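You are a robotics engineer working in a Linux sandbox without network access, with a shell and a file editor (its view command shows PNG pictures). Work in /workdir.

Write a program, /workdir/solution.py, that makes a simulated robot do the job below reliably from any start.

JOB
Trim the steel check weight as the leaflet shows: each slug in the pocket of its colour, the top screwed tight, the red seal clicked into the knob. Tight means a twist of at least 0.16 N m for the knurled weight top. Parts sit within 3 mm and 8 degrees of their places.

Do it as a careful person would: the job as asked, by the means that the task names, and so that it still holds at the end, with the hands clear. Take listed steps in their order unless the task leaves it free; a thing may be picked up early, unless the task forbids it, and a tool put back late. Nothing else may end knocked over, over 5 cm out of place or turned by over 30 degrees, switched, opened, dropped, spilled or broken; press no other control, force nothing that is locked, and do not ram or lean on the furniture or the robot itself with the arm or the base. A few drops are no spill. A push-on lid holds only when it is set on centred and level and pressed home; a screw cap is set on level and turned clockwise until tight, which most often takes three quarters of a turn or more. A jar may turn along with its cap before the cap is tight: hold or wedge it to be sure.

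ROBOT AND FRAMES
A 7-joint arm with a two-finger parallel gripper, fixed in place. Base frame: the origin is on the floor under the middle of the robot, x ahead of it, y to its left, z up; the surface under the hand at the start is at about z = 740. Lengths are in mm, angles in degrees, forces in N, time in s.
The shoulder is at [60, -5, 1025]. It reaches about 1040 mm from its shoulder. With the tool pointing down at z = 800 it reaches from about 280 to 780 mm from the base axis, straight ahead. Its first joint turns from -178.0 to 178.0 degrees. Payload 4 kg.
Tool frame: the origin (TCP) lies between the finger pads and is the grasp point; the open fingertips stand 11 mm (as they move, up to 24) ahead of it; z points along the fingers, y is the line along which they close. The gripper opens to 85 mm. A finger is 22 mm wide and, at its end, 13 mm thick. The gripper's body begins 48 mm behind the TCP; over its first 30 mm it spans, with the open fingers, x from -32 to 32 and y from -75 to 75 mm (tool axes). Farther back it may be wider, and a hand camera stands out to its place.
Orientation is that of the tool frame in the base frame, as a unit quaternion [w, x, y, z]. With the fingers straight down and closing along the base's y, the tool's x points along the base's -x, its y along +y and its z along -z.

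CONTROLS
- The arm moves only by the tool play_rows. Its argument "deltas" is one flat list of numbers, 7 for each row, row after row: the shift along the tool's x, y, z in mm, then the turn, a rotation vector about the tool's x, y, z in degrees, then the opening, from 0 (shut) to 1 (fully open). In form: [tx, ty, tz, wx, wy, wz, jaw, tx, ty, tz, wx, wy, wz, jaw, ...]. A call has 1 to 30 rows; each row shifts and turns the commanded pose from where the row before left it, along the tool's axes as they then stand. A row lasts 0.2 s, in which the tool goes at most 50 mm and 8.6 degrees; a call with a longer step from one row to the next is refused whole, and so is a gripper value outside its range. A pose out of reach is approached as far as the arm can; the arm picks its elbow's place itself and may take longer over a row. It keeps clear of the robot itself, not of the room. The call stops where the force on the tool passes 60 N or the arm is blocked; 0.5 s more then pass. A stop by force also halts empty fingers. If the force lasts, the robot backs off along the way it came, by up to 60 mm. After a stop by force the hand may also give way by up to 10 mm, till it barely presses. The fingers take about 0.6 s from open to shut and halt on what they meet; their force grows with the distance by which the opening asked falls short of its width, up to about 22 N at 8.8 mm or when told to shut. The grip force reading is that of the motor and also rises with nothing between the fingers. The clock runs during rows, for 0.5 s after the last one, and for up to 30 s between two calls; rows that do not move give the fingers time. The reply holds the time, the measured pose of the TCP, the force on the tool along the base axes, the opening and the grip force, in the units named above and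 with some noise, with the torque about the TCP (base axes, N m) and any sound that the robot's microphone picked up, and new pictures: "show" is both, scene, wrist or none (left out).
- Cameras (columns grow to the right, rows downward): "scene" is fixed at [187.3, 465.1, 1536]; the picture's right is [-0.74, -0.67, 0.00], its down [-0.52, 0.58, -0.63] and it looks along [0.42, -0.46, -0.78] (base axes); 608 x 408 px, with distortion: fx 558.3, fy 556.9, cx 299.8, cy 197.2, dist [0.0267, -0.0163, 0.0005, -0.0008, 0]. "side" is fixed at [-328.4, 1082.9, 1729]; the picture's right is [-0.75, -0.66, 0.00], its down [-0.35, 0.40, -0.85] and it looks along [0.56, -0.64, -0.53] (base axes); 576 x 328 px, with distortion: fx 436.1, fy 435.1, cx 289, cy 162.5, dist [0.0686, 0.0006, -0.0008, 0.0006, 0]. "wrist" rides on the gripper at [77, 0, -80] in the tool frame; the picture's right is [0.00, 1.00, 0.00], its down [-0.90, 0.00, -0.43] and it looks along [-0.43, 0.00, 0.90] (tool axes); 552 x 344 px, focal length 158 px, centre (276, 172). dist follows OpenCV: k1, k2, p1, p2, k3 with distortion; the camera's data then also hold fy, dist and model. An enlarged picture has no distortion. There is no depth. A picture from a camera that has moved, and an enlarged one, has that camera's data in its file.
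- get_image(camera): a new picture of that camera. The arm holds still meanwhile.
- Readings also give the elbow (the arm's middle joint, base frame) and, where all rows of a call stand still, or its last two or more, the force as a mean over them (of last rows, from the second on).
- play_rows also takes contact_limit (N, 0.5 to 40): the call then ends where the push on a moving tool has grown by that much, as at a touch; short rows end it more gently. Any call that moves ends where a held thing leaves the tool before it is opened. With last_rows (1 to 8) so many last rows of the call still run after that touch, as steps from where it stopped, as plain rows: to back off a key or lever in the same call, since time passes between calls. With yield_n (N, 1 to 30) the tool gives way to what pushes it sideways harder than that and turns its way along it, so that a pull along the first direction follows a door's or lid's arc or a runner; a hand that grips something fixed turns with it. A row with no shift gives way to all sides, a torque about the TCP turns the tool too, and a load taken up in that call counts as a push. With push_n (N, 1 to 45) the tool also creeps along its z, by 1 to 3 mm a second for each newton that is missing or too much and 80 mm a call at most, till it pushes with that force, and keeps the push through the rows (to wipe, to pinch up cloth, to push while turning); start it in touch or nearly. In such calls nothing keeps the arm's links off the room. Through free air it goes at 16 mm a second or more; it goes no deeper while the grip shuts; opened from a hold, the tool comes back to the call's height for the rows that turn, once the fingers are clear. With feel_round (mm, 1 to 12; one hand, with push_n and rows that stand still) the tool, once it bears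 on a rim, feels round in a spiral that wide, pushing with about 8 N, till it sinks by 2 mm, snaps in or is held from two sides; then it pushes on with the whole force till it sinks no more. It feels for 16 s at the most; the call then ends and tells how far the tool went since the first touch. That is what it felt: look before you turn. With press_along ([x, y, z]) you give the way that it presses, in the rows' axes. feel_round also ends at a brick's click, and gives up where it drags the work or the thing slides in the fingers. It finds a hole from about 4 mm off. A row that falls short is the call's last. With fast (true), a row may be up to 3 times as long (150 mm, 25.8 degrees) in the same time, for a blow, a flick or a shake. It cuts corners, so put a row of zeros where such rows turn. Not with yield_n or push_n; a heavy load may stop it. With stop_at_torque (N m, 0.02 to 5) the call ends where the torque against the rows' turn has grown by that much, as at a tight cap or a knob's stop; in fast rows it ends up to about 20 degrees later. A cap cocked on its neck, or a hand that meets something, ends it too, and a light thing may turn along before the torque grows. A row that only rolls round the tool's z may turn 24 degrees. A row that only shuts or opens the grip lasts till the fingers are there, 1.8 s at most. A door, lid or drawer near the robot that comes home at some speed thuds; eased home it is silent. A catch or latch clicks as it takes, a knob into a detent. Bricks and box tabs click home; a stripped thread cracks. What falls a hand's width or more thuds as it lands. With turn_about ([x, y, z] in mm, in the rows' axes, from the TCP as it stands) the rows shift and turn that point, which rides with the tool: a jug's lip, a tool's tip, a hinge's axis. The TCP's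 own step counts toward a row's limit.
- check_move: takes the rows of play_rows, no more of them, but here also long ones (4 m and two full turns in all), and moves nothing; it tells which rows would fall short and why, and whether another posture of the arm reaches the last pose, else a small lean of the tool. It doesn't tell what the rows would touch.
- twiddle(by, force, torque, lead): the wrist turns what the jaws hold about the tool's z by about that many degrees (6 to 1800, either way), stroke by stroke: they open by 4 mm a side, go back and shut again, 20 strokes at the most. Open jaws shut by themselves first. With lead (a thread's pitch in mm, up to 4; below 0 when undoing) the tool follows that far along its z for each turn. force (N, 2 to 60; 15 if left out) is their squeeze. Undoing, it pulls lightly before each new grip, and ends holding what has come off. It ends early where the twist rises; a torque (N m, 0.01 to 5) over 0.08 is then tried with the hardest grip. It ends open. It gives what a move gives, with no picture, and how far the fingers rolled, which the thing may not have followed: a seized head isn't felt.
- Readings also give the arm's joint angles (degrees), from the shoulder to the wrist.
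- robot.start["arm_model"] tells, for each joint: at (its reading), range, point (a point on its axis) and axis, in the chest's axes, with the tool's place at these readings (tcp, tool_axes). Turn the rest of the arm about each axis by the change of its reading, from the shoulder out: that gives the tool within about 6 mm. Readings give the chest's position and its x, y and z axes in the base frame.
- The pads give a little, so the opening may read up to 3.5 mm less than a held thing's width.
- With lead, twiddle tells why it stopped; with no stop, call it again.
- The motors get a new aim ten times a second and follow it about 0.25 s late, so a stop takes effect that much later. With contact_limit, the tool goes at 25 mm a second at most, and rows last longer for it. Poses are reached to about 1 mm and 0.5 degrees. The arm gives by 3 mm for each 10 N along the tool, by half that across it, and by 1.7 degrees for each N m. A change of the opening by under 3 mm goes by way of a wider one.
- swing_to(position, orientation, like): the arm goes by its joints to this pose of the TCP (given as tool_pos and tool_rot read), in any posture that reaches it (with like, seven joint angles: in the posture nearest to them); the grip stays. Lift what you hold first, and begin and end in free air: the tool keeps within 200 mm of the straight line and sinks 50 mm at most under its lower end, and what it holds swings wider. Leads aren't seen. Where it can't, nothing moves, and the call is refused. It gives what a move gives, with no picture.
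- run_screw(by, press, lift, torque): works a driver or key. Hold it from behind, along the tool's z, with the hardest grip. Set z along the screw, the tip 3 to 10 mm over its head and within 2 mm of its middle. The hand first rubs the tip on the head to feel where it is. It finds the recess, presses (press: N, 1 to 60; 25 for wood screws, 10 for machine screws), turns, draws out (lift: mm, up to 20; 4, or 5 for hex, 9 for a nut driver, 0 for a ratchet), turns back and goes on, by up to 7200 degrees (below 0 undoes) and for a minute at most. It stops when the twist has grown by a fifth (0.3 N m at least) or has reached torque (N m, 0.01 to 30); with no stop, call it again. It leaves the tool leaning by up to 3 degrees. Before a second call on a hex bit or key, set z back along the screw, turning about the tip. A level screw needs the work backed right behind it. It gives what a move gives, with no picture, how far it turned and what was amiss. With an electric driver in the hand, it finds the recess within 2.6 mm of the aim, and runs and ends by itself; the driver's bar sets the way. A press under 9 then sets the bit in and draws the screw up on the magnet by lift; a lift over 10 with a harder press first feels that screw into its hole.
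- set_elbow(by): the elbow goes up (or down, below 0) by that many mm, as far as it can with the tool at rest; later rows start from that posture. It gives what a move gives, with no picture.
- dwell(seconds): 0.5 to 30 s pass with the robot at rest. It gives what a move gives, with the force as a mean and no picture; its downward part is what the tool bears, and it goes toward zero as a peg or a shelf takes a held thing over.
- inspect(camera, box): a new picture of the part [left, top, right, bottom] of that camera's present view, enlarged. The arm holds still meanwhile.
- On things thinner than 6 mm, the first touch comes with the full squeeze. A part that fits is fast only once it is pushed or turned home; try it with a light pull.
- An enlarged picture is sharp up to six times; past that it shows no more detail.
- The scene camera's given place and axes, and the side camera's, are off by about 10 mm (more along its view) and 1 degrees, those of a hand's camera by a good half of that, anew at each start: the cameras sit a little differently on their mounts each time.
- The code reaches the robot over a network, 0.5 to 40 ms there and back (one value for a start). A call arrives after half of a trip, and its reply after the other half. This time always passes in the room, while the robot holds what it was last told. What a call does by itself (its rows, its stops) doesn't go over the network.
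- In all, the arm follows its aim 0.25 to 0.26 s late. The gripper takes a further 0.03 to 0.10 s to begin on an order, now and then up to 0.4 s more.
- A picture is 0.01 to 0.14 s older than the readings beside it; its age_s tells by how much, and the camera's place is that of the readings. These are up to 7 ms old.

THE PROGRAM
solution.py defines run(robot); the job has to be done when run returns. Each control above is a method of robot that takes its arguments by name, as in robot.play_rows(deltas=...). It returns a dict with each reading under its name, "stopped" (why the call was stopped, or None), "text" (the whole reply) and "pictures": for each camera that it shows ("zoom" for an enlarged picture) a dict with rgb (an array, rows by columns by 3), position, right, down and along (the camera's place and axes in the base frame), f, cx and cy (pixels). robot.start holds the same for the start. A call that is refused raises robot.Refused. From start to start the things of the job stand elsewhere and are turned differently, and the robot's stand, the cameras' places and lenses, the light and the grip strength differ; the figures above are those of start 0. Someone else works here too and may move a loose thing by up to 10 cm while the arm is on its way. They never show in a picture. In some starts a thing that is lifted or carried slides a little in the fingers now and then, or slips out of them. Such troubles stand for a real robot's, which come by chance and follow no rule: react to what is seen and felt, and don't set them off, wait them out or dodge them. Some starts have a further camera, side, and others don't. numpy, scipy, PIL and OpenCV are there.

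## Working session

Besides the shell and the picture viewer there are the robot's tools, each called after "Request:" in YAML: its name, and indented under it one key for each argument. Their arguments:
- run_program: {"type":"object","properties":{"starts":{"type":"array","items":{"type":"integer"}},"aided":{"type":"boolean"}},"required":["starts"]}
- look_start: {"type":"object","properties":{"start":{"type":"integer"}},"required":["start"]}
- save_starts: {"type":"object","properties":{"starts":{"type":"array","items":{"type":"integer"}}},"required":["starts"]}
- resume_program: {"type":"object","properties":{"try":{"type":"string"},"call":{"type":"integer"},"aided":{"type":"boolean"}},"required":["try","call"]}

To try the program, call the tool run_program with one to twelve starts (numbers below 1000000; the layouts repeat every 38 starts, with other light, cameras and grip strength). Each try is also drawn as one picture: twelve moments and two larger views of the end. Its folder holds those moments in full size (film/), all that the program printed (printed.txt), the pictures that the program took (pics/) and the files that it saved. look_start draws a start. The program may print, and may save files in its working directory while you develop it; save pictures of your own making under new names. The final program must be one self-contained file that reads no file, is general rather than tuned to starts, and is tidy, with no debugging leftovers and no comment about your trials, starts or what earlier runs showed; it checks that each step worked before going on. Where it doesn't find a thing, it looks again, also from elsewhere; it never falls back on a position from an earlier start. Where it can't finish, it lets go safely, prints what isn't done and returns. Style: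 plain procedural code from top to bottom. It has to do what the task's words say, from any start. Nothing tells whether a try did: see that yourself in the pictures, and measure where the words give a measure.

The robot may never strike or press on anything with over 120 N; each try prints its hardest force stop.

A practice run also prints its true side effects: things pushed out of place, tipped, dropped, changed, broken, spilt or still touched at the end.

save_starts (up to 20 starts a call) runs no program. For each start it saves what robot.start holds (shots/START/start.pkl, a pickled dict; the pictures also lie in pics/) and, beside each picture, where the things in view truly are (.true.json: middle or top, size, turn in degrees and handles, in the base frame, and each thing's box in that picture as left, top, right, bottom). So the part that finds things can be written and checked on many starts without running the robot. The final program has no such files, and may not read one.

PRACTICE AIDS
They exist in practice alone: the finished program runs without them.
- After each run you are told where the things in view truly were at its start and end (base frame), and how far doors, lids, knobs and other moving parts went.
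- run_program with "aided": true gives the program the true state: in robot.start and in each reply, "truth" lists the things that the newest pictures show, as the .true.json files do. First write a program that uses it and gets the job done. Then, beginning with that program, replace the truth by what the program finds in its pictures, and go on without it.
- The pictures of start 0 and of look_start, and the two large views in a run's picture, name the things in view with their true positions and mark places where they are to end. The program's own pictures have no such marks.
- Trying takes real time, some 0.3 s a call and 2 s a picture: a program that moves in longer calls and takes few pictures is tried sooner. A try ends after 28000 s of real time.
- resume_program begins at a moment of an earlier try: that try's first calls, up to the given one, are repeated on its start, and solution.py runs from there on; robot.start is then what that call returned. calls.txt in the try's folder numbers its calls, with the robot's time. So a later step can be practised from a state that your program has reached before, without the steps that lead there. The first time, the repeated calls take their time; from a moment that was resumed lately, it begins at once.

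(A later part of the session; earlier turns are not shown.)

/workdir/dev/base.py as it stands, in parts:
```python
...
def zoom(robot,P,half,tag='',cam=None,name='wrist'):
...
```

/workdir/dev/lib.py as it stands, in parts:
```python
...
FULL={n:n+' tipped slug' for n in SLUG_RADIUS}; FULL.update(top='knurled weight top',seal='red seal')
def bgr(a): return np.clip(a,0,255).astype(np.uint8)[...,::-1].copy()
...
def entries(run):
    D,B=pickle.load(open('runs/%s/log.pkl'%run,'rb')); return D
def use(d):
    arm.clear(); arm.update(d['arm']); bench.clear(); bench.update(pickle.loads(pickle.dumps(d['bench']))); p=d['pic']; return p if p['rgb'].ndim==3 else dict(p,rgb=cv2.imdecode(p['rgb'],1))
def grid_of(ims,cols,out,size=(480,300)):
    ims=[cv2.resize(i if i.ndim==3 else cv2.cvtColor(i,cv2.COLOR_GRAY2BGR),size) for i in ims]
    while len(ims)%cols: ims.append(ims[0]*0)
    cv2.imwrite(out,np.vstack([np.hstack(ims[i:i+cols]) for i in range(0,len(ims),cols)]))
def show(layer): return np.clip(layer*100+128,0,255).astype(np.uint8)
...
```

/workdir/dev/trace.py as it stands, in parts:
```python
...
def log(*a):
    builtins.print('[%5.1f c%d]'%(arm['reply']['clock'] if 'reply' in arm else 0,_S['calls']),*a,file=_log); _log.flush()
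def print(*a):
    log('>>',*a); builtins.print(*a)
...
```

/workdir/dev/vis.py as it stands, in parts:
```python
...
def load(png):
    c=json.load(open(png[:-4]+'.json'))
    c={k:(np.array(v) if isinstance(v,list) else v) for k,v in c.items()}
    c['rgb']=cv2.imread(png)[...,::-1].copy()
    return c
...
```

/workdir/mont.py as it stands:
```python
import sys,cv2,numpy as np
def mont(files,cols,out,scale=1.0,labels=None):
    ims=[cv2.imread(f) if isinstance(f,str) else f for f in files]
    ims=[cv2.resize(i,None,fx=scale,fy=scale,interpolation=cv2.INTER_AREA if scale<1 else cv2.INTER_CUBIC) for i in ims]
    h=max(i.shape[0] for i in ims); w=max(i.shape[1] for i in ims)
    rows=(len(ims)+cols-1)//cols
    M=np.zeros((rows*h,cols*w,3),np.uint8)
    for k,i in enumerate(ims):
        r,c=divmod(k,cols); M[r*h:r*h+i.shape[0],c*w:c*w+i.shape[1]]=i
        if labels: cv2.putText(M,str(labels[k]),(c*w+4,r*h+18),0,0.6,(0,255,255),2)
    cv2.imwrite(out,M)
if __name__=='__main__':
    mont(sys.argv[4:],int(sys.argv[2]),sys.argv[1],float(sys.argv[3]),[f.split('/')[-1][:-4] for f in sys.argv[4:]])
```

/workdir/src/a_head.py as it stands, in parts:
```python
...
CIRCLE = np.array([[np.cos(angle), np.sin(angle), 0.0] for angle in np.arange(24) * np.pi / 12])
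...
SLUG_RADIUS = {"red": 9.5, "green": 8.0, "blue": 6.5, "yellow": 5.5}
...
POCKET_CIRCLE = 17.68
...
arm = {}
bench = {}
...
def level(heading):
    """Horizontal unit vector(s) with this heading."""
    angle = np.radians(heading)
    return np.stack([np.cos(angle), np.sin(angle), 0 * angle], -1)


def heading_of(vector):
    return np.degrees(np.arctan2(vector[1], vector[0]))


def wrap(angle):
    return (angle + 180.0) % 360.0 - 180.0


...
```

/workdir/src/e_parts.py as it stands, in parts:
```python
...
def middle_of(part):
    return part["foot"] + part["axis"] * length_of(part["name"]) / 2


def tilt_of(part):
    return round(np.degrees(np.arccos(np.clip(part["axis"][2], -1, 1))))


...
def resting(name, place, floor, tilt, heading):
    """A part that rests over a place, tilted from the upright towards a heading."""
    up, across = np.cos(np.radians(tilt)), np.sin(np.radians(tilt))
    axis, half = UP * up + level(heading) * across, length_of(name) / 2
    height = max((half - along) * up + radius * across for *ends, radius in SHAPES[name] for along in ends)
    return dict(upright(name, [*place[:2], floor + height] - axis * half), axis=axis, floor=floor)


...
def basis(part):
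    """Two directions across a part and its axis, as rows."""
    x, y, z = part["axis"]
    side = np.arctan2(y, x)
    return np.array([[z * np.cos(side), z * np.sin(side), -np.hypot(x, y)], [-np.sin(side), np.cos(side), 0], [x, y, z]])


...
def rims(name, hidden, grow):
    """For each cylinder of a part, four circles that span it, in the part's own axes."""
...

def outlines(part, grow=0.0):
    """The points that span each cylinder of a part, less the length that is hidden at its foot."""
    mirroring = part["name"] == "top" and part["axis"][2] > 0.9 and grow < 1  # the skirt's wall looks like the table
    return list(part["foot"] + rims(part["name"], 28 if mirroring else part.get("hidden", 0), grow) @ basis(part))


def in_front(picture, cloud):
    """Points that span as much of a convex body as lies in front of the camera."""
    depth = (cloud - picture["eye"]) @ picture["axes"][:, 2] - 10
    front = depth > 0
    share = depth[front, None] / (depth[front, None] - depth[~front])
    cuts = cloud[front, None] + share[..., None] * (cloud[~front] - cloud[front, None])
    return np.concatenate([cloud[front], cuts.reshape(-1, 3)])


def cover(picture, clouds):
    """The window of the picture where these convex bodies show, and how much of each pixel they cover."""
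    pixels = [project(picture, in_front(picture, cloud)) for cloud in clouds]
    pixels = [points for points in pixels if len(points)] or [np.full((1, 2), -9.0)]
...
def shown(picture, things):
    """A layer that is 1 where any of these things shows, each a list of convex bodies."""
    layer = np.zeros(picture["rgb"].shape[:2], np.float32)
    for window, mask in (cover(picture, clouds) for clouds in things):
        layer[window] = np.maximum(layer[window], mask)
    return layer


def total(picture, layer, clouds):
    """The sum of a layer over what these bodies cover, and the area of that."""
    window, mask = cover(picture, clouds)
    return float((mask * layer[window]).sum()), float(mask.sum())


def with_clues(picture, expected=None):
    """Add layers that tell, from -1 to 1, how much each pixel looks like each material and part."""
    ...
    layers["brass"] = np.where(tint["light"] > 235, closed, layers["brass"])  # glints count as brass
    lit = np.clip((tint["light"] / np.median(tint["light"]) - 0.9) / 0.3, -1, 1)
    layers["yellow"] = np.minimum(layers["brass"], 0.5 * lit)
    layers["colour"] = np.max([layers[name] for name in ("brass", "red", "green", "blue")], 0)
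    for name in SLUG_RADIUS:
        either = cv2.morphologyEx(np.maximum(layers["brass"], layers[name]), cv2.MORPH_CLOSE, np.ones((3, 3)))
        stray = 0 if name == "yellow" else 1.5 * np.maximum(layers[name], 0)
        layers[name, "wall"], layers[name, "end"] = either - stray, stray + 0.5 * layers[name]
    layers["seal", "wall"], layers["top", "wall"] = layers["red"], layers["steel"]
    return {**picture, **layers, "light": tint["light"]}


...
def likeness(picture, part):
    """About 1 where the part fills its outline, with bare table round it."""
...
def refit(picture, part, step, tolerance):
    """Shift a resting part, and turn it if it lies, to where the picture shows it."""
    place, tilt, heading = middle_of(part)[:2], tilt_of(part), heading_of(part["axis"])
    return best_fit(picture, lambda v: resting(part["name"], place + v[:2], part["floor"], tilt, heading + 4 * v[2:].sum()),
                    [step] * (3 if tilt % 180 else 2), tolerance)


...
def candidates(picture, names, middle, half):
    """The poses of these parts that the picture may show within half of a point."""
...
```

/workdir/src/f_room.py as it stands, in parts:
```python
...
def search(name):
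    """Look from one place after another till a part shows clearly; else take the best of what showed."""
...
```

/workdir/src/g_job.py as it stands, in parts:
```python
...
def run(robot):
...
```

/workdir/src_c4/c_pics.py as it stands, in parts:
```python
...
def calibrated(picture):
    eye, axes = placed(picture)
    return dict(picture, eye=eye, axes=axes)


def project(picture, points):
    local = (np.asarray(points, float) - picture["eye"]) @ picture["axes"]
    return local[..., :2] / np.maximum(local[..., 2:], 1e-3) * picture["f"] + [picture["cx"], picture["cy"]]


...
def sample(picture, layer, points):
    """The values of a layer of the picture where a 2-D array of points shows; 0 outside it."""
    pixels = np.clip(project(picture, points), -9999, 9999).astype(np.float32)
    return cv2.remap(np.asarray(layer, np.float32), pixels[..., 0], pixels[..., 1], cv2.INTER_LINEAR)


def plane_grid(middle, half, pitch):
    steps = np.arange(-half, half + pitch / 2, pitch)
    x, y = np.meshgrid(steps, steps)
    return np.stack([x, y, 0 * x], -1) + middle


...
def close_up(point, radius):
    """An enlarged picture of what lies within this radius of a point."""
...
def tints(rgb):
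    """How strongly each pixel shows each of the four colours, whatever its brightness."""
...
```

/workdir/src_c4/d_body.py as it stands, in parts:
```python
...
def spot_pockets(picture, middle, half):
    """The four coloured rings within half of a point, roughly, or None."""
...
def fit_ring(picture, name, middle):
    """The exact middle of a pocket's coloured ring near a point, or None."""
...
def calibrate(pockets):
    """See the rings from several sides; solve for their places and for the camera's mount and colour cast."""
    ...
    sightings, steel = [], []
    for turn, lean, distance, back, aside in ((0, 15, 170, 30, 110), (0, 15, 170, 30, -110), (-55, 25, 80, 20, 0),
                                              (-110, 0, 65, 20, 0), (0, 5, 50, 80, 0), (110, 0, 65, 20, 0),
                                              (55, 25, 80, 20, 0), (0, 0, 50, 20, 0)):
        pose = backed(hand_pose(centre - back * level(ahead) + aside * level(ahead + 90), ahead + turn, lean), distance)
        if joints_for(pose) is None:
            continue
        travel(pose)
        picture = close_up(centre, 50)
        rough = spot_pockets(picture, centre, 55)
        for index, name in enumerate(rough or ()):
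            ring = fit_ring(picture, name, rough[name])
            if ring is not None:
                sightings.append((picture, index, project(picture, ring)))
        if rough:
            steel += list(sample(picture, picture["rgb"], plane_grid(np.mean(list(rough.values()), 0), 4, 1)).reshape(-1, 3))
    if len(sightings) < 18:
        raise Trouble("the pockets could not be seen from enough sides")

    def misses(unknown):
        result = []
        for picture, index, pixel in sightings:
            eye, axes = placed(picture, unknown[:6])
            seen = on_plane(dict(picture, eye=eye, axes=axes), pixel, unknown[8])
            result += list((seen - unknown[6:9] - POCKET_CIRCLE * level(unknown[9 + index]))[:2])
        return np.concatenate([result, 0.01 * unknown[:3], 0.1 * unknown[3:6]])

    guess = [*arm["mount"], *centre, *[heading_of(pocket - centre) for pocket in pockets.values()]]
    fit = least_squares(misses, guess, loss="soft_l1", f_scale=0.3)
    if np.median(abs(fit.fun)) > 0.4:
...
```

View /workdir/v/a.png

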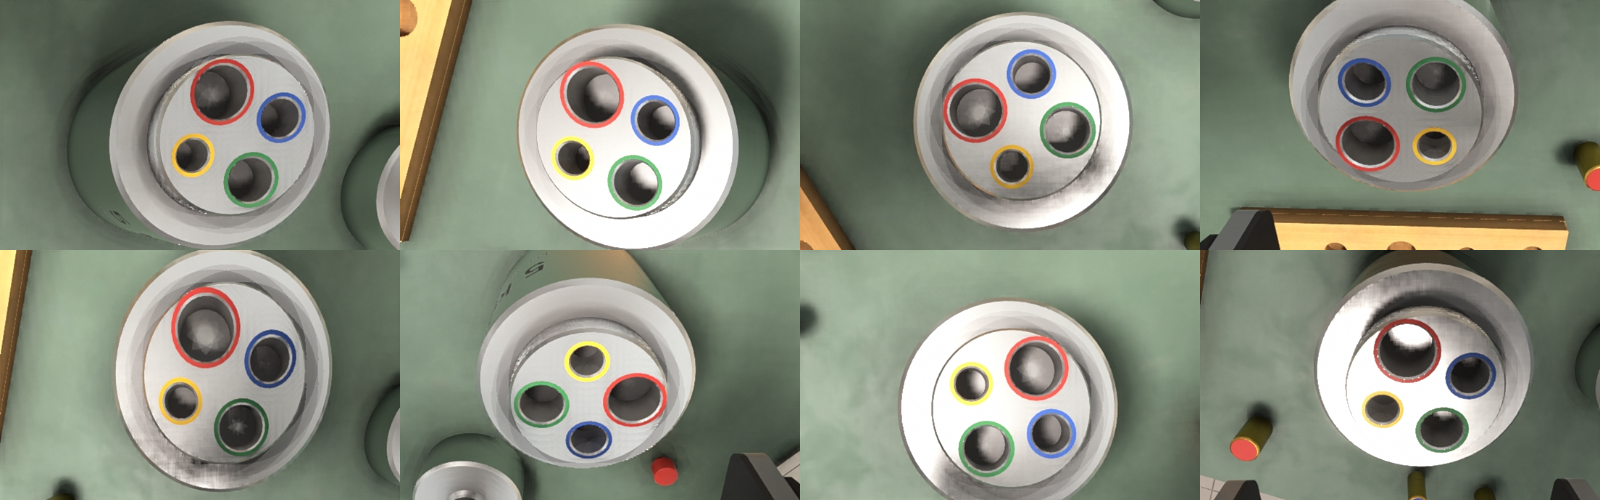

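```bash
cd /workdir && cat > t.py <<'E'
exec(open('dev/lib.py').read())
arm['mount']=np.zeros(6)
fs=sorted(glob.glob('runs/027_start31/pics/*zoom.png'))[6:14]
centre=np.array([315,583,836.])
for f in fs:
    p=calibrated(load(f))
    rough=spot_pockets(p,centre,55)
    print(f[-14:],p['eye'],None if rough is None else [(n,np.round(r-centre,1)[:2].tolist(),fit_ring(p,n,r) is not None) for n,r in rough.items()])
    # diagnostics
    grid=plane_grid(centre,55,1.0); colours=tints(sample(p,p['rgb'],grid))
    print('     max tints',{n:round(float(colours[n].max()),2) for n in SLUG_RADIUS})
E
python3 t.py
```

```text
s/013_zoom.png [ 199.6  615.  1097. ] [('red', [5.0, 17.0], True), ('green', [5.0, -20.0], True), ('blue', [24.0, -2.0], True), ('yellow', [-13.0, -2.0], True)]
     max tints {'red': 0.64, 'green': 0.37, 'blue': 0.41, 'yellow': 0.55}
s/016_zoom.png [ 399.   528.4 1094.1] [('red', [-5.0, 20.0], True), ('green', [-5.0, -18.0], True), ('blue', [14.0, 1.0], True), ('yellow', [-24.0, 1.0], True)]
     max tints {'red': 0.58, 'green': 0.35, 'blue': 0.38, 'yellow': 0.56}
s/020_zoom.png [ 304.1  572.8 1011.1] [('red', [-3.0, 19.0], False), ('green', [-3.0, -20.0], True), ('blue', [16.0, 0.0], False), ('yellow', [-22.0, 0.0], True)]
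     max tints {'red': 0.63, 'green': 0.35, 'blue': 0.4, 'yellow': 0.51}
s/023_zoom.png [356.7 519.7 985.1] [('red', [-3.0, 24.0], False), ('green', [-3.0, -15.0], False), ('blue', [16.0, 4.0], False), ('yellow', [-22.0, 4.0], False)]
     max tints {'red': 0.63, 'green': 0.36, 'blue': 0.41, 'yellow': 0.54}
s/027_zoom.png [302.7 576.5 973.1] [('red', [1.0, 21.0], False), ('green', [2.0, -17.0], False), ('blue', [21.0, 2.0], False), ('yellow', [-18.0, 2.0], False)]
     max tints {'red': 0.64, 'green': 0.35, 'blue': 0.4, 'yellow': 0.57}
s/031_zoom.png [224.  575.5 980.7] [('red', [5.0, 22.0], False), ('green', [6.0, -17.0], False), ('blue', [25.0, 1.0], False), ('yellow', [-14.0, 2.0], False)]
     max tints {'red': 0.66, 'green': 0.38, 'blue': 0.42, 'yellow': 0.64}
s/034_zoom.png [ 298.5  574.7 1013.4] [('red', [3.0, 18.0], False), ('green', [3.0, -20.0], True), ('blue', [22.0, -1.0], False), ('yellow', [-16.0, -1.0], True)]
     max tints {'red': 0.58, 'green': 0.35, 'blue': 0.4, 'yellow': 0.54}
s/038_zoom.png [330.6 642.6 966.2] [('red', [-1.0, 16.0], False), ('green', [-1.0, -23.0], False), ('blue', [19.0, -3.0], False), ('yellow', [-20.0, -4.0], False)]
     max tints {'red': 0.59, 'green': 0.33, 'blue': 0.39, 'yellow': 0.5}
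```

```bash
cd /workdir && grep -h "calib" runs/*/log.txt | sed 's/.*calib //' | cut -d']' -f1 | tr -d '[,' | sort -k3 -n | awk '{print}' | uniq | awk 'NR<=6 || NR>=1' | awk '{printf "%s | ", $0; if(NR%3==0) print ""}' | cut -c1-150 | (head -4; echo ...; tail -4)
cat > t.py <<'E'
from dev.ed import *
sub('d','''        picture = close_up(centre, 50)
        rough = spot_pockets(picture, centre, 55)
        for index, name in enumerate(rough or ()):
            ring = fit_ring(picture, name, rough[name])
            if ring is not None:
                sightings.append((picture, index, project(picture, ring)))
        if rough:
            steel += list(sample(picture, picture["rgb"], plane_grid(np.mean(list(rough.values()), 0), 4, 1)).reshape(-1, 3))
''','''        picture = close_up(centre, 50)
        views = [spot_pockets(picture, picture["eye"] + (centre - picture["eye"]) * scale, 55) for scale in (1, 0.9, 1.1)]
        rough = next((np.array(list(view.values())) for view in views if view), None)
        if rough is None:
            continue
        # The camera may sit nearer or farther than given: take the rings at the distance that suits their size.
        scale = POCKET_CIRCLE / np.linalg.norm(rough - rough.mean(0), axis=1).mean()
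        rough = picture["eye"] + (rough - picture["eye"]) * scale
        for index, name in enumerate(SLUG_RADIUS):
            ring = fit_ring(picture, name, rough[index])
            if ring is not None:
                sightings.append((picture, index, project(picture, ring)))
        steel += list(sample(picture, picture["rgb"], plane_grid(rough.mean(0), 4, 1)).reshape(-1, 3))
''')
E
python3 t.py
```

```text
-6.77 -2.69 -14.48 -0.28 0.03 0.27 | 1.1 -0.76 -11.07 0.22 0.28 -0.32 |   6.24   0.52  -8.71   0.11  -0.    -1.04 836.19 597.27 153.03 572.18 127.59 5
0.87 3.75 -8.12 -0.57 0.02 -0.48 | 1.3 -3.59 -7.71 0.03 0.24 -0.28 | 6.66 0.3 -7.67 0.05 -0.15 -0.63 | 
-0.55 -9.06 -7.28 -0.93 0.16 -0.29 | -0.23 -9.61 -6.62 -1.01 0.1 -0.28 |  -1.36  -3.55  -5.18  -0.31  -0.26  -0.18 835.58 597.41 152.85 572.2  127.62 
-1.38 -3.05 -4.84 -0.19 -0.28 -0.21 | -1.23 -3.45 -4.66 -0.25 -0.3 -0.18 | -1.26 -3.29 -4.57 -0.22 -0.31 -0.16 | 
...
```

```bash
cd /workdir && cat > t.py <<'E'
exec(open('dev/lib.py').read())
use(entries('027_start27')[0])
fs=sorted(glob.glob('runs/027_start31/pics/*zoom.png'))[6:14]
centre=np.array([315,583,836.])
def travel(p): pass
_ls=least_squares
for dz in (0,10,20,30,40,50,-10,-20):
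    pics=[load(f) for f in fs]
    for p in pics: p['position']=p['position']+dz*np.array(p['along'])
    it=iter(pics); arm['mount']=np.zeros(6); arm['balance']=np.ones(3)
    def close_up(*a): return calibrated(next(it))
    n=[0]; _fr=globals().get('_fr',fit_ring)
    def fit_ring(*a):
        r=_fr(*a); n[0]+=r is not None; return r
    try:
        r=calibrate({k:centre+POCKET_CIRCLE*level(a) for k,a in zip(SLUG_RADIUS,(90,-90,0,180))}); print(dz,n,arm['mount'],np.mean(list(r.values()),0))
    except Trouble as t: print(dz,n,t)
E
python3 t.py
```

```text
0 [32] [-0.39 -2.91 11.12  0.09 -0.05  0.31] [314.67 583.37 836.45]
10 [32] [-0.39 -2.92  1.12  0.09 -0.05  0.31] [314.67 583.37 836.45]
20 [32] [-0.39 -2.91 -8.88  0.09 -0.05  0.31] [314.67 583.37 836.45]
30 [32] [ -0.39  -2.92 -18.88   0.09  -0.05   0.31] [314.67 583.37 836.45]
40 [24] [ -0.41  -2.87 -28.86   0.1   -0.04   0.32] [314.67 583.36 836.48]
50 [8] the pockets could not be seen from enough sides
-10 [32] [-0.39 -2.91 21.12  0.09 -0.05  0.31] [314.67 583.37 836.45]
-20 [20] [-0.48 -2.84 31.18  0.12 -0.03  0.32] [314.68 583.4  836.45]
```

```bash
cd /workdir && grep -n -A32 "DROPPED top" runs/027_start23/log.txt | grep -v "see seal" | cut -c1-150; cat > t.py <<'E'
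exec(open('dev/lib.py').read())
import re
c0=int([re.search(r'c(\d+)',l).group(1) for l in open('runs/027_start23/log.txt') if 'DROPPED top' in l][0])
D=[d for d in entries('027_start23') if d['calls']>c0+5]
ims=[]
for d in [D[i] for i in (0,1,7,8,9,10)]:
    p=use(d); c=np.array([607,-46,776.])
    px=project(p,c).astype(int); pc=with_clues(p,d.get('expected'))
    r=int(70*p['f']/np.linalg.norm(c-p['eye'])); r=min(r,p['rgb'].shape[0]//2,p['rgb'].shape[1]//3)
    x,y=np.clip(px,(r*3//2,r),(p['rgb'].shape[1]-r*3//2,p['rgb'].shape[0]-r))
    w=np.s_[y-r:y+r,x-r*3//2:x+r*3//2]
    ims+=[bgr(p['rgb'][w]),show(pc['steel'][w])]
    print(d['calls'])
grid_of(ims,4,'v/a.png',(360,240))
E
python3 t.py
```

```text
89:[294.9 c239] DROPPED top tilt [609.  -42.2 853.3  56.4  63. ]
90-[294.9 c239] >> Trying the top again: dropped on purpose
91-[301.0 c242]   proud top None
93-[304.0 c250]   see top mid [588.9 -96.7 776.1] ax [0.29, -0.96, 0.0] q 0.69 n1 err [  7.9 -18.7   8.1] tilt 180
95-[313.7 c261]   see top mid [581.6 -74.  776.1] ax [-0.33, 0.94, 0.0] q 0.65 n1 err [0.6 4.  8.1] tilt 180
96-[319.2 c264]   see top mid [556.3 -71.1 776.1] ax [-0.87, 0.49, 0.0] q 0.41 n1 err [-24.7   6.9   8.1] tilt 180
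97-[322.4 c267]   see top mid [581.  -77.6 768.1] ax [0.0, 0.0, -1.0] q 0.94 n2 err [0.  0.4 0.1] tilt 180
99-[329.7 c278]   see top mid [593.6 -85.  770.9] ax [0.82, 0.08, -0.57] q 0.64 n2 err [12.6 -7.   2.9] tilt 180
102-[342.9 c297]   see top mid [ 736.6 -162.2  768.1] ax [0.0, 0.0, 1.0] q 0.43 n1 err [155.6 -84.2   0.1] tilt 180
104-[348.3 c305]   see top mid [ 743.6 -188.1  776.1] ax [0.83, -0.56, 0.0] q 0.38 n1 err [ 162.6 -110.1    8.1] tilt 180
108-[364.0 c329]   see top mid [579.  -64.7 770.9] ax [0.06, 0.82, -0.57] q 0.80 n4 err [-2.  13.3  2.9] tilt 180
111-[378.5 c348]   see top mid [ 701.6 -169.4  768.1] ax [0.0, 0.0, 1.0] q 0.41 n1 err [120.6 -91.4   0.1] tilt 180
113-[383.9 c356]   see top mid [ 743.6 -188.9  776.1] ax [0.82, -0.58, 0.0] q 0.37 n1 err [ 162.6 -110.9    8.1] tilt 180
116-[393.1 c372]   see top mid [ 590.5 -116.   768.1] ax [0.0, 0.0, 1.0] q 0.60 n1 err [  9.5 -38.    0.1] tilt 180
120-[413.6 c399]   see top mid [ 742.7 -188.5  776.1] ax [0.81, -0.58, 0.0] q 0.38 n1 err [ 161.7 -110.5    8.1] tilt 180
250
253
281
289
297
305
```

View /workdir/v/a.png

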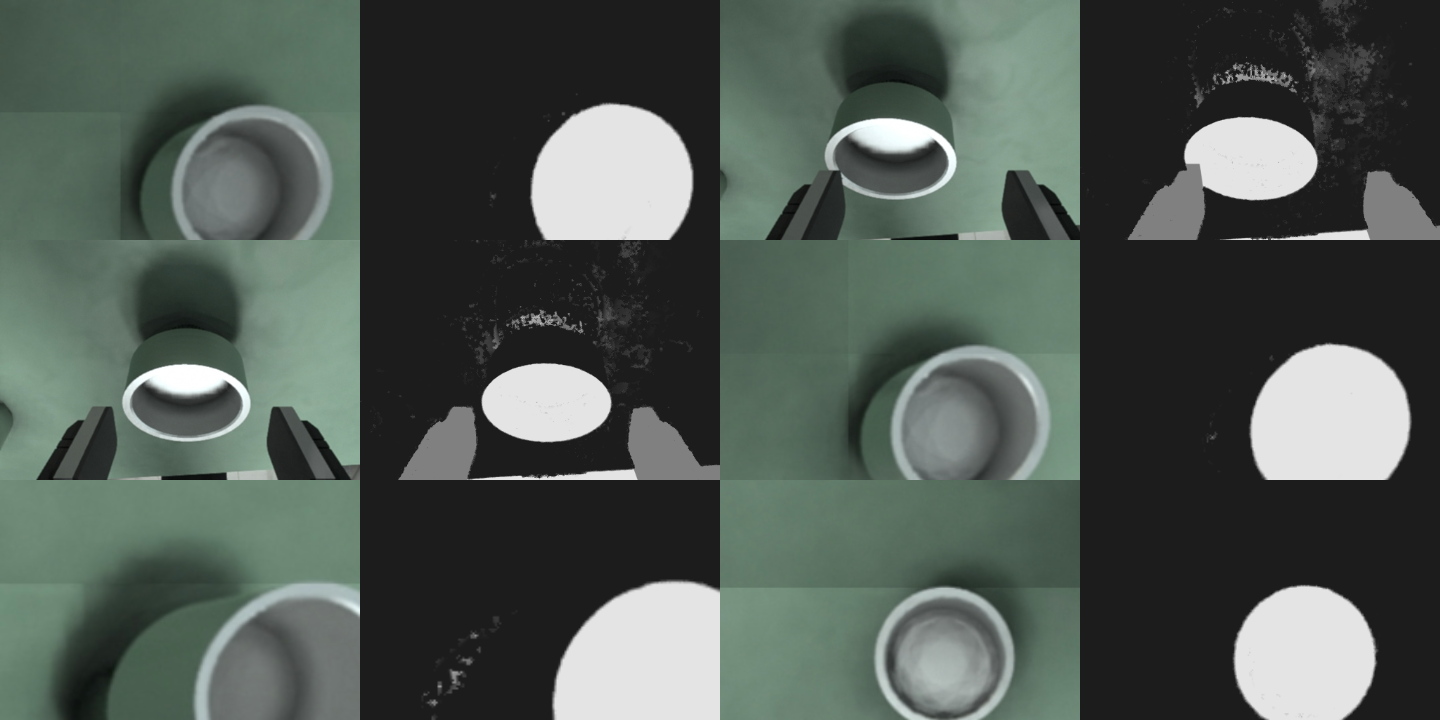

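```bash
cd /workdir && grep -n "picked top\|set down\|>> " runs/027_start23/log.txt | cut -c1-150 | sed -n 5,22p; cat > t.py <<'E'
exec(open('dev/lib.py').read())
D=[d for d in entries('027_start23') if d['truth'].get(FULL['top'],{}).get('tilt')==90]
print(len(D),[d['calls'] for d in D][:30]); print(D[0]['truth'][FULL['top']])
ims=[]
for d in [D[i] for i in (0,1,2,3,4,5,6,7,8,9)]:
    p=use(d); c=np.array(d['truth'][FULL['top']]['centre'],float)
    px=project(p,c).astype(int); pc=with_clues(p,d.get('expected'))
    r=int(60*p['f']/np.linalg.norm(c-p['eye'])); r=min(r,p['rgb'].shape[0]//2,p['rgb'].shape[1]//3)
    x,y=np.clip(px,(r*3//2,r),(p['rgb'].shape[1]-r*3//2,p['rgb'].shape[0]-r))
    w=np.s_[y-r:y+r,x-r*3//2:x+r*3//2]
    ims+=[bgr(p['rgb'][w]),show(pc['steel'][w])]
grid_of(ims,4,'v/a.png',(330,220))
E
python3 t.py
```

```text
90:[294.9 c239] >> Trying the top again: dropped on purpose
150:[540.8 c570] >> Trying the top again: the top did not show steadily at one place
176:[666.0 c750] >> Trying the top again: the top was not found
193:[733.5 c837] >> Trying the top again: the fingers have no room or reach for the top
219:[846.1 c1006] >> Trying the top again: the top was not found
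247:[950.2 c1132] picked top [574.1 -69.  815.8 -50.2  20. ] held [22.6 -0.   2.2] w 72.1 cpu 12.5
251:[963.0 c1137] set down [615.6 -66.6 834.8  51.4 -14.8] cpu 0.8
268:[1032.0 c1184] >> Trying the top again: the top did not show steadily at one place
273:[1050.0 c1198] picked top [610.4 -59.1 817.7  66.   20. ] held [22.1  0.   2.4] w 72.0 cpu 0.7
277:[1061.5 c1203] set down [618.3 -31.  828.2  55.4 -15.1] cpu 0.9
336:[1331.7 c1566] >> Trying the top again: the top was not found
400:[1583.9 c1923] >> Trying the top again: the top was not found
415:[1625.6 c1983] >> Trying the top again: the arm fell short
429:[1680.1 c2049] >> Trying the top again: the arm fell short
431:[1687.5 c2053] >> Trying the top again: the arm fell short
433:[1695.4 c2057] >> Trying the top again: the arm fell short
435:[1703.6 c2061] >> Trying the top again: the arm fell short
437:[1712.2 c2065] >> Trying the top again: the arm fell short
127 [1206, 1209, 1217, 1225, 1233, 1241, 1249, 1257, 1265, 1268, 1271, 1279, 1287, 1295, 1303, 1311, 1319, 1327, 1330, 1338, 1346, 1354, 1362, 1370, 1378, 1386, 1389, 1392, 1400, 1408]
{'name': 'knurled weight top', 'centre': [607.0, -46.0, 776.0], 'size': [72.0, 72.0, 56.0], 'yaw': -36.0, 'tilt': 90, 'foot_top_z': [725.0, 826.0]}
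```

View /workdir/v/a.png

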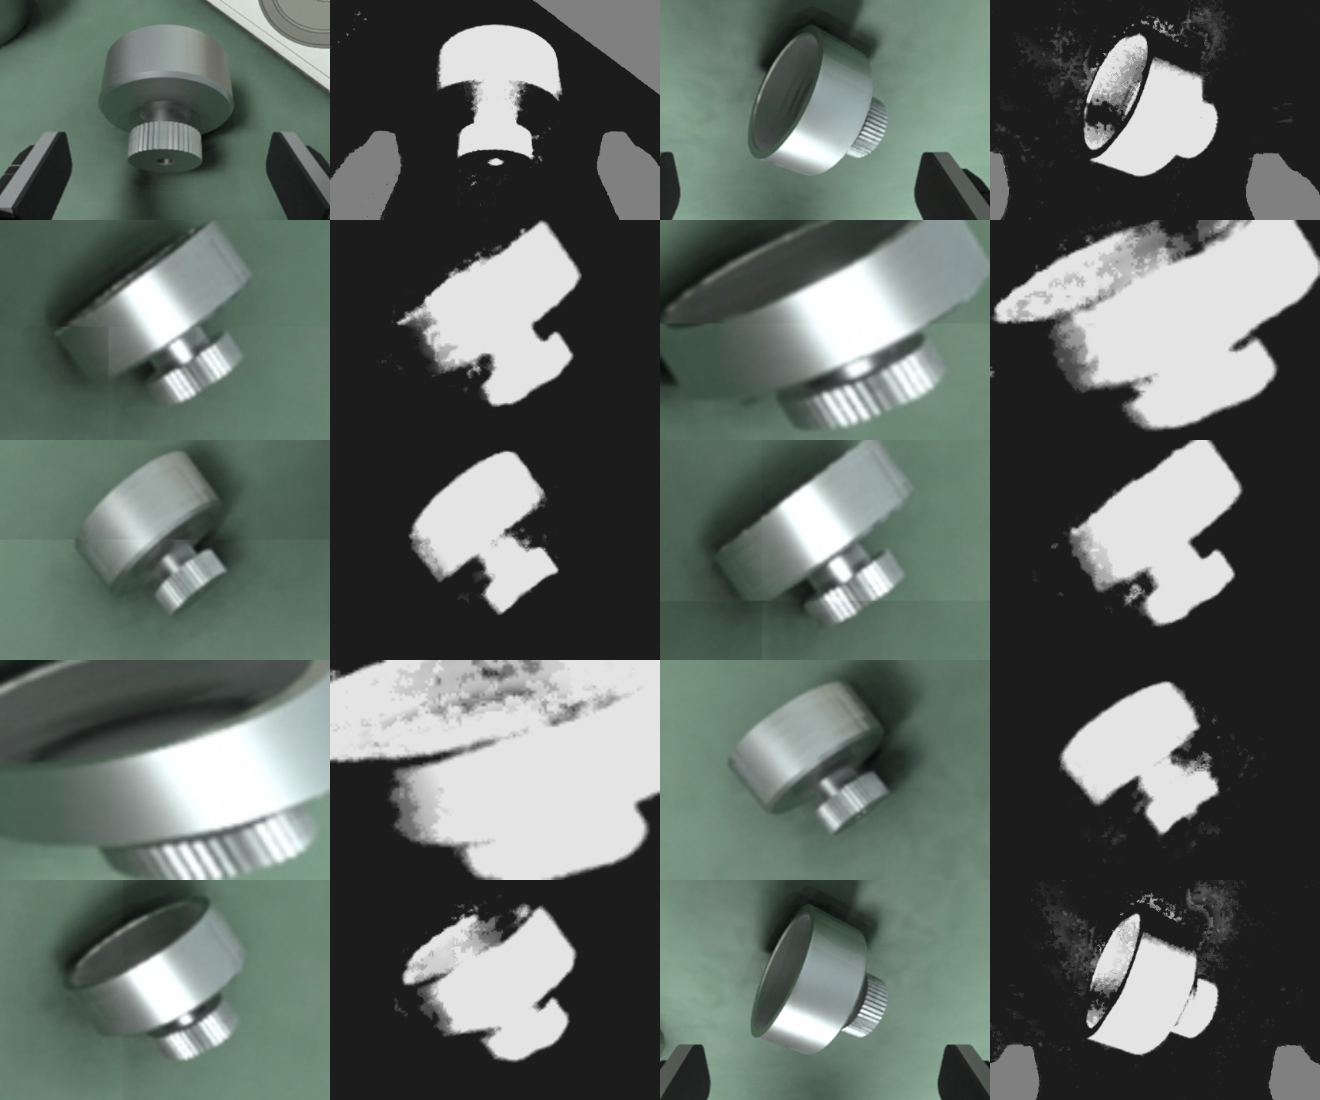

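```bash
cd /workdir && cat > t.py <<'E'
from dev.ed import *
cut('e','def outlines(part, grow=0.0):','def in_front','''def outlines(part, grow=0.0):
    """The points that span each cylinder of a part, less the length that is hidden at its foot."""
    return list(part["foot"] + rims(part["name"], part.get("hidden", 0), grow) @ basis(part))


def showing(part, grow=0.0):
    """The outlines of as much of a part as stands out: much of the top only mirrors the table."""
    if part["name"] != "top":
        return outlines(part, grow)
    if tilt_of(part) < 20:
        return outlines(dict(part, hidden=28), grow)
    clouds = outlines(part, grow)
    if tilt_of(part) > 160:
        return [clouds[0][:2 * len(CIRCLE)]]
    return [cloud[np.tile(CIRCLE[:, 0] < 0.1, 4)] for cloud in clouds]


''')
import subprocess
print(subprocess.run('grep -n "outlines(" src/*.py',shell=True,capture_output=True,text=True).stdout)
E
python3 t.py
```

```text
src/e_parts.py:53:def outlines(part, grow=0.0):
src/e_parts.py:61:        return outlines(part, grow)
src/e_parts.py:63:        return outlines(dict(part, hidden=28), grow)
src/e_parts.py:64:    clouds = outlines(part, grow)
src/e_parts.py:111:    unlike_wood += shown(picture, [outlines(bench["parts"]["body"])[1:]])
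src/e_parts.py:112:    walls = [outlines(bench["parts"][name], 1.0)[0] for name in ("body", "top") if name in bench["parts"]]
src/e_parts.py:123:    fitted = {name: outlines(bench["parts"][name], 1.0) for name in bench["fitted"]}
src/e_parts.py:127:    free = shown(picture, [outlines(expected, 1.5)] if expected else [])
src/e_parts.py:149:    evidence, area = total(picture, picture[name, "wall"], outlines(part))
src/e_parts.py:161:    window, wide = cover(picture, outlines(part, 4.0))
src/e_parts.py:162:    border = np.maximum(wide - shown(picture, [outlines(part, 0.3)])[window], 0)
src/e_parts.py:166:    pixels = project(picture, np.concatenate(outlines(part)))
src/e_parts.py:267:        size = total(picture, picture["table"], outlines(part))[1]
src/e_parts.py:268:        shared = [size + total(picture, picture["table"], outlines(other))[1]
src/e_parts.py:269:                  - total(picture, picture["table"], outlines(part) + outlines(other))[1] for other in parts.values()]
src/f_room.py:11:        points = np.concatenate(outlines(held, 1.0))
src/f_room.py:88:    things = [outlines(part, 6.0) for part in bench["parts"].values()]
src/g_job.py:346:        slugs = [outlines(dict(seated(slug), hidden=SEAT_DEPTH[slug])) for slug in SLUG_RADIUS]
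```

```bash
cd /workdir && cat > t.py <<'E'
from dev.ed import *
sub('e','total(picture, picture[name, "wall"], outlines(part))','total(picture, picture[name, "wall"], showing(part))')
sub('e','shown(picture, [outlines(part, 0.3)])','shown(picture, [showing(part, 0.3)])')
sub('e','pixels = project(picture, np.concatenate(outlines(part)))','pixels = project(picture, np.concatenate(showing(part)))')
E
python3 t.py; cat > dev/toptest.py <<'E'
exec(open('dev/lib.py').read())
D=entries('027_start23')
for tl in (180,90,0):
  S=[d for d in D if d['truth'].get(FULL['top'],{}).get('tilt')==tl]
  S=S[:14] if tl else S[:3]
  for d in S:
    p=use(d); t=d['truth'][FULL['top']]; c=np.array(t['centre'],float); pc=with_clues(p,d.get('expected'))
    cs=sorted(candidates(pc,['top'],c,70),key=lambda q:-q['likeness'])
    best={}
    for q in cs: best.setdefault(tilt_of(q),q)
    print(tl,d['calls'],' | '.join('t%d q%.2f e%.0f h%.0f'%(k,q['likeness'],np.linalg.norm(middle_of(q)-c),heading_of(q['axis'])) for k,q in best.items()))
E
python3 dev/toptest.py
```

```text
180 242 
180 250 t180 q0.93 e0 h0 | t90 q0.58 e9 h128 | t125 q0.53 e11 h-42 | t0 q0.31 e17 h0
180 253 t180 q0.89 e0 h0 | t125 q0.69 e6 h163 | t90 q0.65 e15 h171 | t0 q0.31 e24 h0
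180 261 t180 q0.93 e0 h0 | t90 q0.58 e10 h120 | t125 q0.54 e11 h-42 | t0 q0.32 e17 h0
180 264 t180 q0.90 e1 h0 | t90 q0.66 e15 h175 | t125 q0.65 e8 h173 | t0 q0.30 e22 h0
180 267 t180 q0.94 e0 h0
180 270 t180 q0.91 e1 h0 | t90 q0.64 e15 h179 | t0 q0.30 e23 h0 | t125 q0.27 e17 h53
180 278 t180 q0.93 e0 h0 | t90 q0.58 e10 h126 | t125 q0.54 e11 h-44 | t0 q0.31 e17 h0
180 281 t180 q0.92 e1 h0 | t125 q0.69 e5 h171 | t90 q0.62 e16 h180 | t0 q0.30 e25 h0
180 289 t180 q0.93 e0 h0 | t90 q0.58 e9 h113 | t125 q0.53 e11 h-41 | t0 q0.32 e17 h0
180 297 t180 q0.93 e0 h0 | t90 q0.70 e17 h-66 | t125 q0.69 e9 h-81 | t0 q0.32 e29 h0
180 305 t180 q0.88 e0 h0 | t125 q0.29 e11 h21 | t90 q0.22 e12 h3
180 313 t180 q0.93 e1 h0 | t90 q0.58 e10 h127 | t125 q0.55 e11 h-68 | t0 q0.33 e18 h0
180 321 t180 q0.91 e1 h0 | t90 q0.49 e22 h-96
90 1206 t125 q0.41 e19 h-129 | t90 q0.28 e19 h-15 | t180 q0.14 e13 h0
90 1209 t125 q0.29 e11 h41 | t90 q0.28 e21 h24 | t180 q0.22 e15 h0
90 1217 t90 q0.63 e1 h-129 | t125 q0.39 e7 h-21 | t180 q0.34 e11 h0
90 1225 t90 q0.45 e9 h-27 | t125 q0.37 e10 h66 | t180 q0.37 e15 h0
90 1233 t90 q0.61 e2 h-126 | t125 q0.42 e13 h-124 | t180 q0.28 e9 h0
90 1241 t90 q0.64 e1 h-128 | t125 q0.36 e8 h107 | t180 q0.30 e11 h0
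90 1249 t90 q0.50 e12 h-30 | t125 q0.46 e12 h73 | t180 q0.41 e16 h0
90 1257 t125 q0.46 e13 h-131 | t90 q0.46 e11 h117 | t180 q0.33 e10 h0
90 1265 t90 q0.59 e6 h-31 | t125 q0.50 e9 h-19 | t180 q0.38 e13 h0
90 1268 t90 q0.41 e1 h-116 | t180 q0.35 e14 h0 | t125 q0.34 e9 h38
90 1271 t90 q0.27 e20 h-14 | t125 q0.26 e18 h-18 | t180 q0.13 e13 h0
90 1279 t90 q0.60 e1 h-129 | t125 q0.39 e6 h-26 | t180 q0.33 e12 h0
90 1287 t90 q0.43 e9 h-28 | t125 q0.38 e10 h62 | t180 q0.35 e16 h0
90 1295 t90 q0.61 e1 h-126 | t125 q0.41 e13 h-124 | t180 q0.29 e9 h0
0 40 t0 q0.94 e2 h0 | t180 q0.67 e14 h0 | t125 q0.60 e7 h-84 | t90 q0.55 e10 h-83
0 40 t0 q0.94 e2 h0 | t180 q0.67 e14 h0 | t125 q0.60 e7 h-84 | t90 q0.55 e10 h-83
0 43 
```

```bash
cd /workdir && cat > t.py <<'E'
from dev.ed import *
cut('e','def showing(part','def in_front','''def showing(part, grow=0.0):
    """The outlines of as much of a part as stands out: an upright wall of the top only mirrors the table."""
    if part["name"] != "top" or 20 < tilt_of(part) < 160:
        return outlines(part, grow)
    if tilt_of(part) < 90:
        return outlines(dict(part, hidden=28), grow)
    return [outlines(part, grow)[0][:2 * len(CIRCLE)]]


''')
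sub('e','''    evidence, area = total(picture, picture[name, "wall"], showing(part))
''','''    layer = "tipped top" if name == "top" and 20 < tilt_of(part) < 160 else (name, "wall")
    evidence, area = total(picture, picture[layer], showing(part))
''')
sub('e','''    layers["seal", "wall"], layers["top", "wall"] = layers["red"], layers["steel"]
''','''    layers["seal", "wall"], layers["top", "wall"] = layers["red"], layers["steel"]
    layers["tipped top"] = np.maximum(layers["steel"], -0.2)  # some of it mirrors the table however it lies
''')
E
python3 t.py;python3 dev/toptest.py
```

```text
180 242 
180 250 t180 q0.93 e0 h0 | t90 q0.76 e22 h-48 | t125 q0.76 e15 h-22 | t0 q0.31 e17 h0
180 253 t180 q0.89 e0 h0 | t90 q0.54 e25 h-174 | t125 q0.53 e3 h-16 | t0 q0.31 e24 h0
180 261 t180 q0.93 e0 h0 | t90 q0.76 e22 h-48 | t125 q0.75 e15 h-22 | t0 q0.32 e17 h0
180 264 t180 q0.90 e1 h0 | t90 q0.58 e24 h-162 | t125 q0.56 e23 h174 | t0 q0.30 e22 h0
180 267 t180 q0.94 e0 h0 | t125 q0.46 e12 h-38
180 270 t180 q0.91 e1 h0 | t90 q0.57 e23 h-162 | t125 q0.55 e3 h-7 | t0 q0.30 e23 h0
180 278 t180 q0.93 e0 h0 | t90 q0.76 e22 h-50 | t125 q0.75 e15 h-19 | t0 q0.31 e17 h0
180 281 t180 q0.92 e1 h0 | t90 q0.54 e26 h-165 | t125 q0.54 e3 h-9 | t0 q0.30 e25 h0
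180 289 t180 q0.93 e0 h0 | t90 q0.77 e22 h-49 | t125 q0.75 e15 h-22 | t0 q0.32 e17 h0
180 297 t180 q0.93 e0 h0 | t125 q0.63 e8 h124 | t90 q0.49 e28 h-39 | t0 q0.32 e29 h0
180 305 t180 q0.88 e0 h0 | t125 q0.78 e12 h16 | t90 q0.30 e12 h-5
180 313 t180 q0.93 e1 h0 | t90 q0.77 e23 h-66 | t125 q0.74 e16 h-11 | t0 q0.33 e18 h0
180 321 t180 q0.91 e1 h0 | t125 q0.48 e14 h128 | t90 q0.28 e35 h103
90 1206 t90 q0.54 e4 h-125 | t125 q0.51 e20 h101 | t180 q0.14 e13 h0
90 1209 t90 q0.53 e12 h139 | t125 q0.45 e7 h-143 | t180 q0.22 e15 h0
90 1217 t90 q0.52 e12 h-17 | t125 q0.49 e11 h75 | t180 q0.34 e11 h0
90 1225 t90 q0.56 e1 h-126 | t125 q0.45 e9 h-71 | t180 q0.37 e15 h0
90 1233 t90 q0.64 e1 h-125 | t125 q0.57 e6 h-124 | t180 q0.28 e9 h0
90 1241 t90 q0.66 e1 h-128 | t125 q0.50 e9 h101 | t180 q0.30 e11 h0
90 1249 t125 q0.56 e12 h86 | t90 q0.53 e19 h98 | t180 q0.41 e16 h0
90 1257 t125 q0.59 e6 h-132 | t90 q0.58 e13 h117 | t180 q0.33 e10 h0
90 1265 t90 q0.62 e9 h-30 | t125 q0.49 e9 h-91 | t180 q0.38 e13 h0
90 1268 t90 q0.57 e12 h134 | t125 q0.49 e8 h-131 | t180 q0.35 e14 h0
90 1271 t90 q0.52 e5 h-125 | t125 q0.52 e18 h-129 | t180 q0.13 e13 h0
90 1279 t90 q0.51 e12 h-16 | t125 q0.50 e11 h79 | t180 q0.33 e12 h0
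90 1287 t90 q0.45 e16 h105 | t125 q0.45 e9 h-71 | t180 q0.35 e16 h0
90 1295 t90 q0.65 e1 h-125 | t125 q0.58 e6 h-120 | t180 q0.29 e9 h0
0 40 t0 q0.94 e2 h0 | t90 q0.72 e8 h-87 | t125 q0.71 e9 h-164 | t180 q0.67 e14 h0
0 40 t0 q0.94 e2 h0 | t90 q0.72 e8 h-87 | t125 q0.71 e9 h-164 | t180 q0.67 e14 h0
0 43 
```

```bash
cd /workdir && cat > t.py <<'E'
exec(open('dev/lib.py').read())
D=entries('027_start23')
S=[d for d in D if d['truth'].get(FULL['top'],{}).get('tilt')==90][:12]
for d in S:
    p=use(d); pc=with_clues(p,d.get('expected'))
    row=[]
    for floor in (-1,-0.2,0.2):
        pc['tipped top']=np.maximum(pc['steel'],floor)
        res=[]
        for h in range(-126,234,30):
            q=refit(pc,resting('top',[607,-46],bench['table'],90,h),4,0.5); res.append((likeness(pc,q),np.linalg.norm(middle_of(q)[:2]-[607,-46]),abs(wrap(heading_of(q['axis'])+126))))
        wrong=[r for r in res if r[2]>30]
        row.append('true q%.2f e%.0f dh%.0f / wrong %.2f'%(*res[0],max(wrong)[0]))
    print(d['calls'],' || '.join(row))
E
python3 t.py
```

```text
1206 true q0.35 e5 dh1 / wrong 0.32 || true q0.58 e4 dh0 / wrong 0.53 || true q0.70 e1 dh0 / wrong 0.60
1209 true q0.38 e2 dh10 / wrong 0.41 || true q0.58 e1 dh2 / wrong 0.57 || true q0.61 e5 dh50 / wrong 0.61
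1217 true q0.61 e1 dh2 / wrong 0.33 || true q0.71 e1 dh2 / wrong 0.56 || true q0.64 e19 dh80 / wrong 0.67
1225 true q0.46 e2 dh6 / wrong 0.31 || true q0.60 e0 dh0 / wrong 0.52 || true q0.63 e9 dh58 / wrong 0.65
1233 true q0.55 e2 dh1 / wrong 0.43 || true q0.68 e1 dh0 / wrong 0.57 || true q0.75 e4 dh7 / wrong 0.66
1241 true q0.60 e1 dh2 / wrong 0.25 || true q0.69 e1 dh2 / wrong 0.52 || true q0.62 e21 dh89 / wrong 0.64
1249 true q0.56 e2 dh11 / wrong 0.45 || true q0.68 e1 dh5 / wrong 0.62 || true q0.73 e2 dh8 / wrong 0.71
1257 true q0.58 e3 dh3 / wrong 0.47 || true q0.69 e3 dh2 / wrong 0.62 || true q0.75 e2 dh6 / wrong 0.71
1265 true q0.53 e1 dh3 / wrong 0.54 || true q0.65 e1 dh2 / wrong 0.66 || true q0.73 e0 dh4 / wrong 0.71
1268 true q0.48 e3 dh9 / wrong 0.44 || true q0.64 e1 dh2 / wrong 0.61 || true q0.62 e6 dh56 / wrong 0.68
1271 true q0.29 e10 dh1 / wrong 0.30 || true q0.56 e5 dh1 / wrong 0.53 || true q0.68 e1 dh0 / wrong 0.60
1279 true q0.58 e2 dh3 / wrong 0.32 || true q0.68 e1 dh1 / wrong 0.55 || true q0.63 e20 dh84 / wrong 0.65
```

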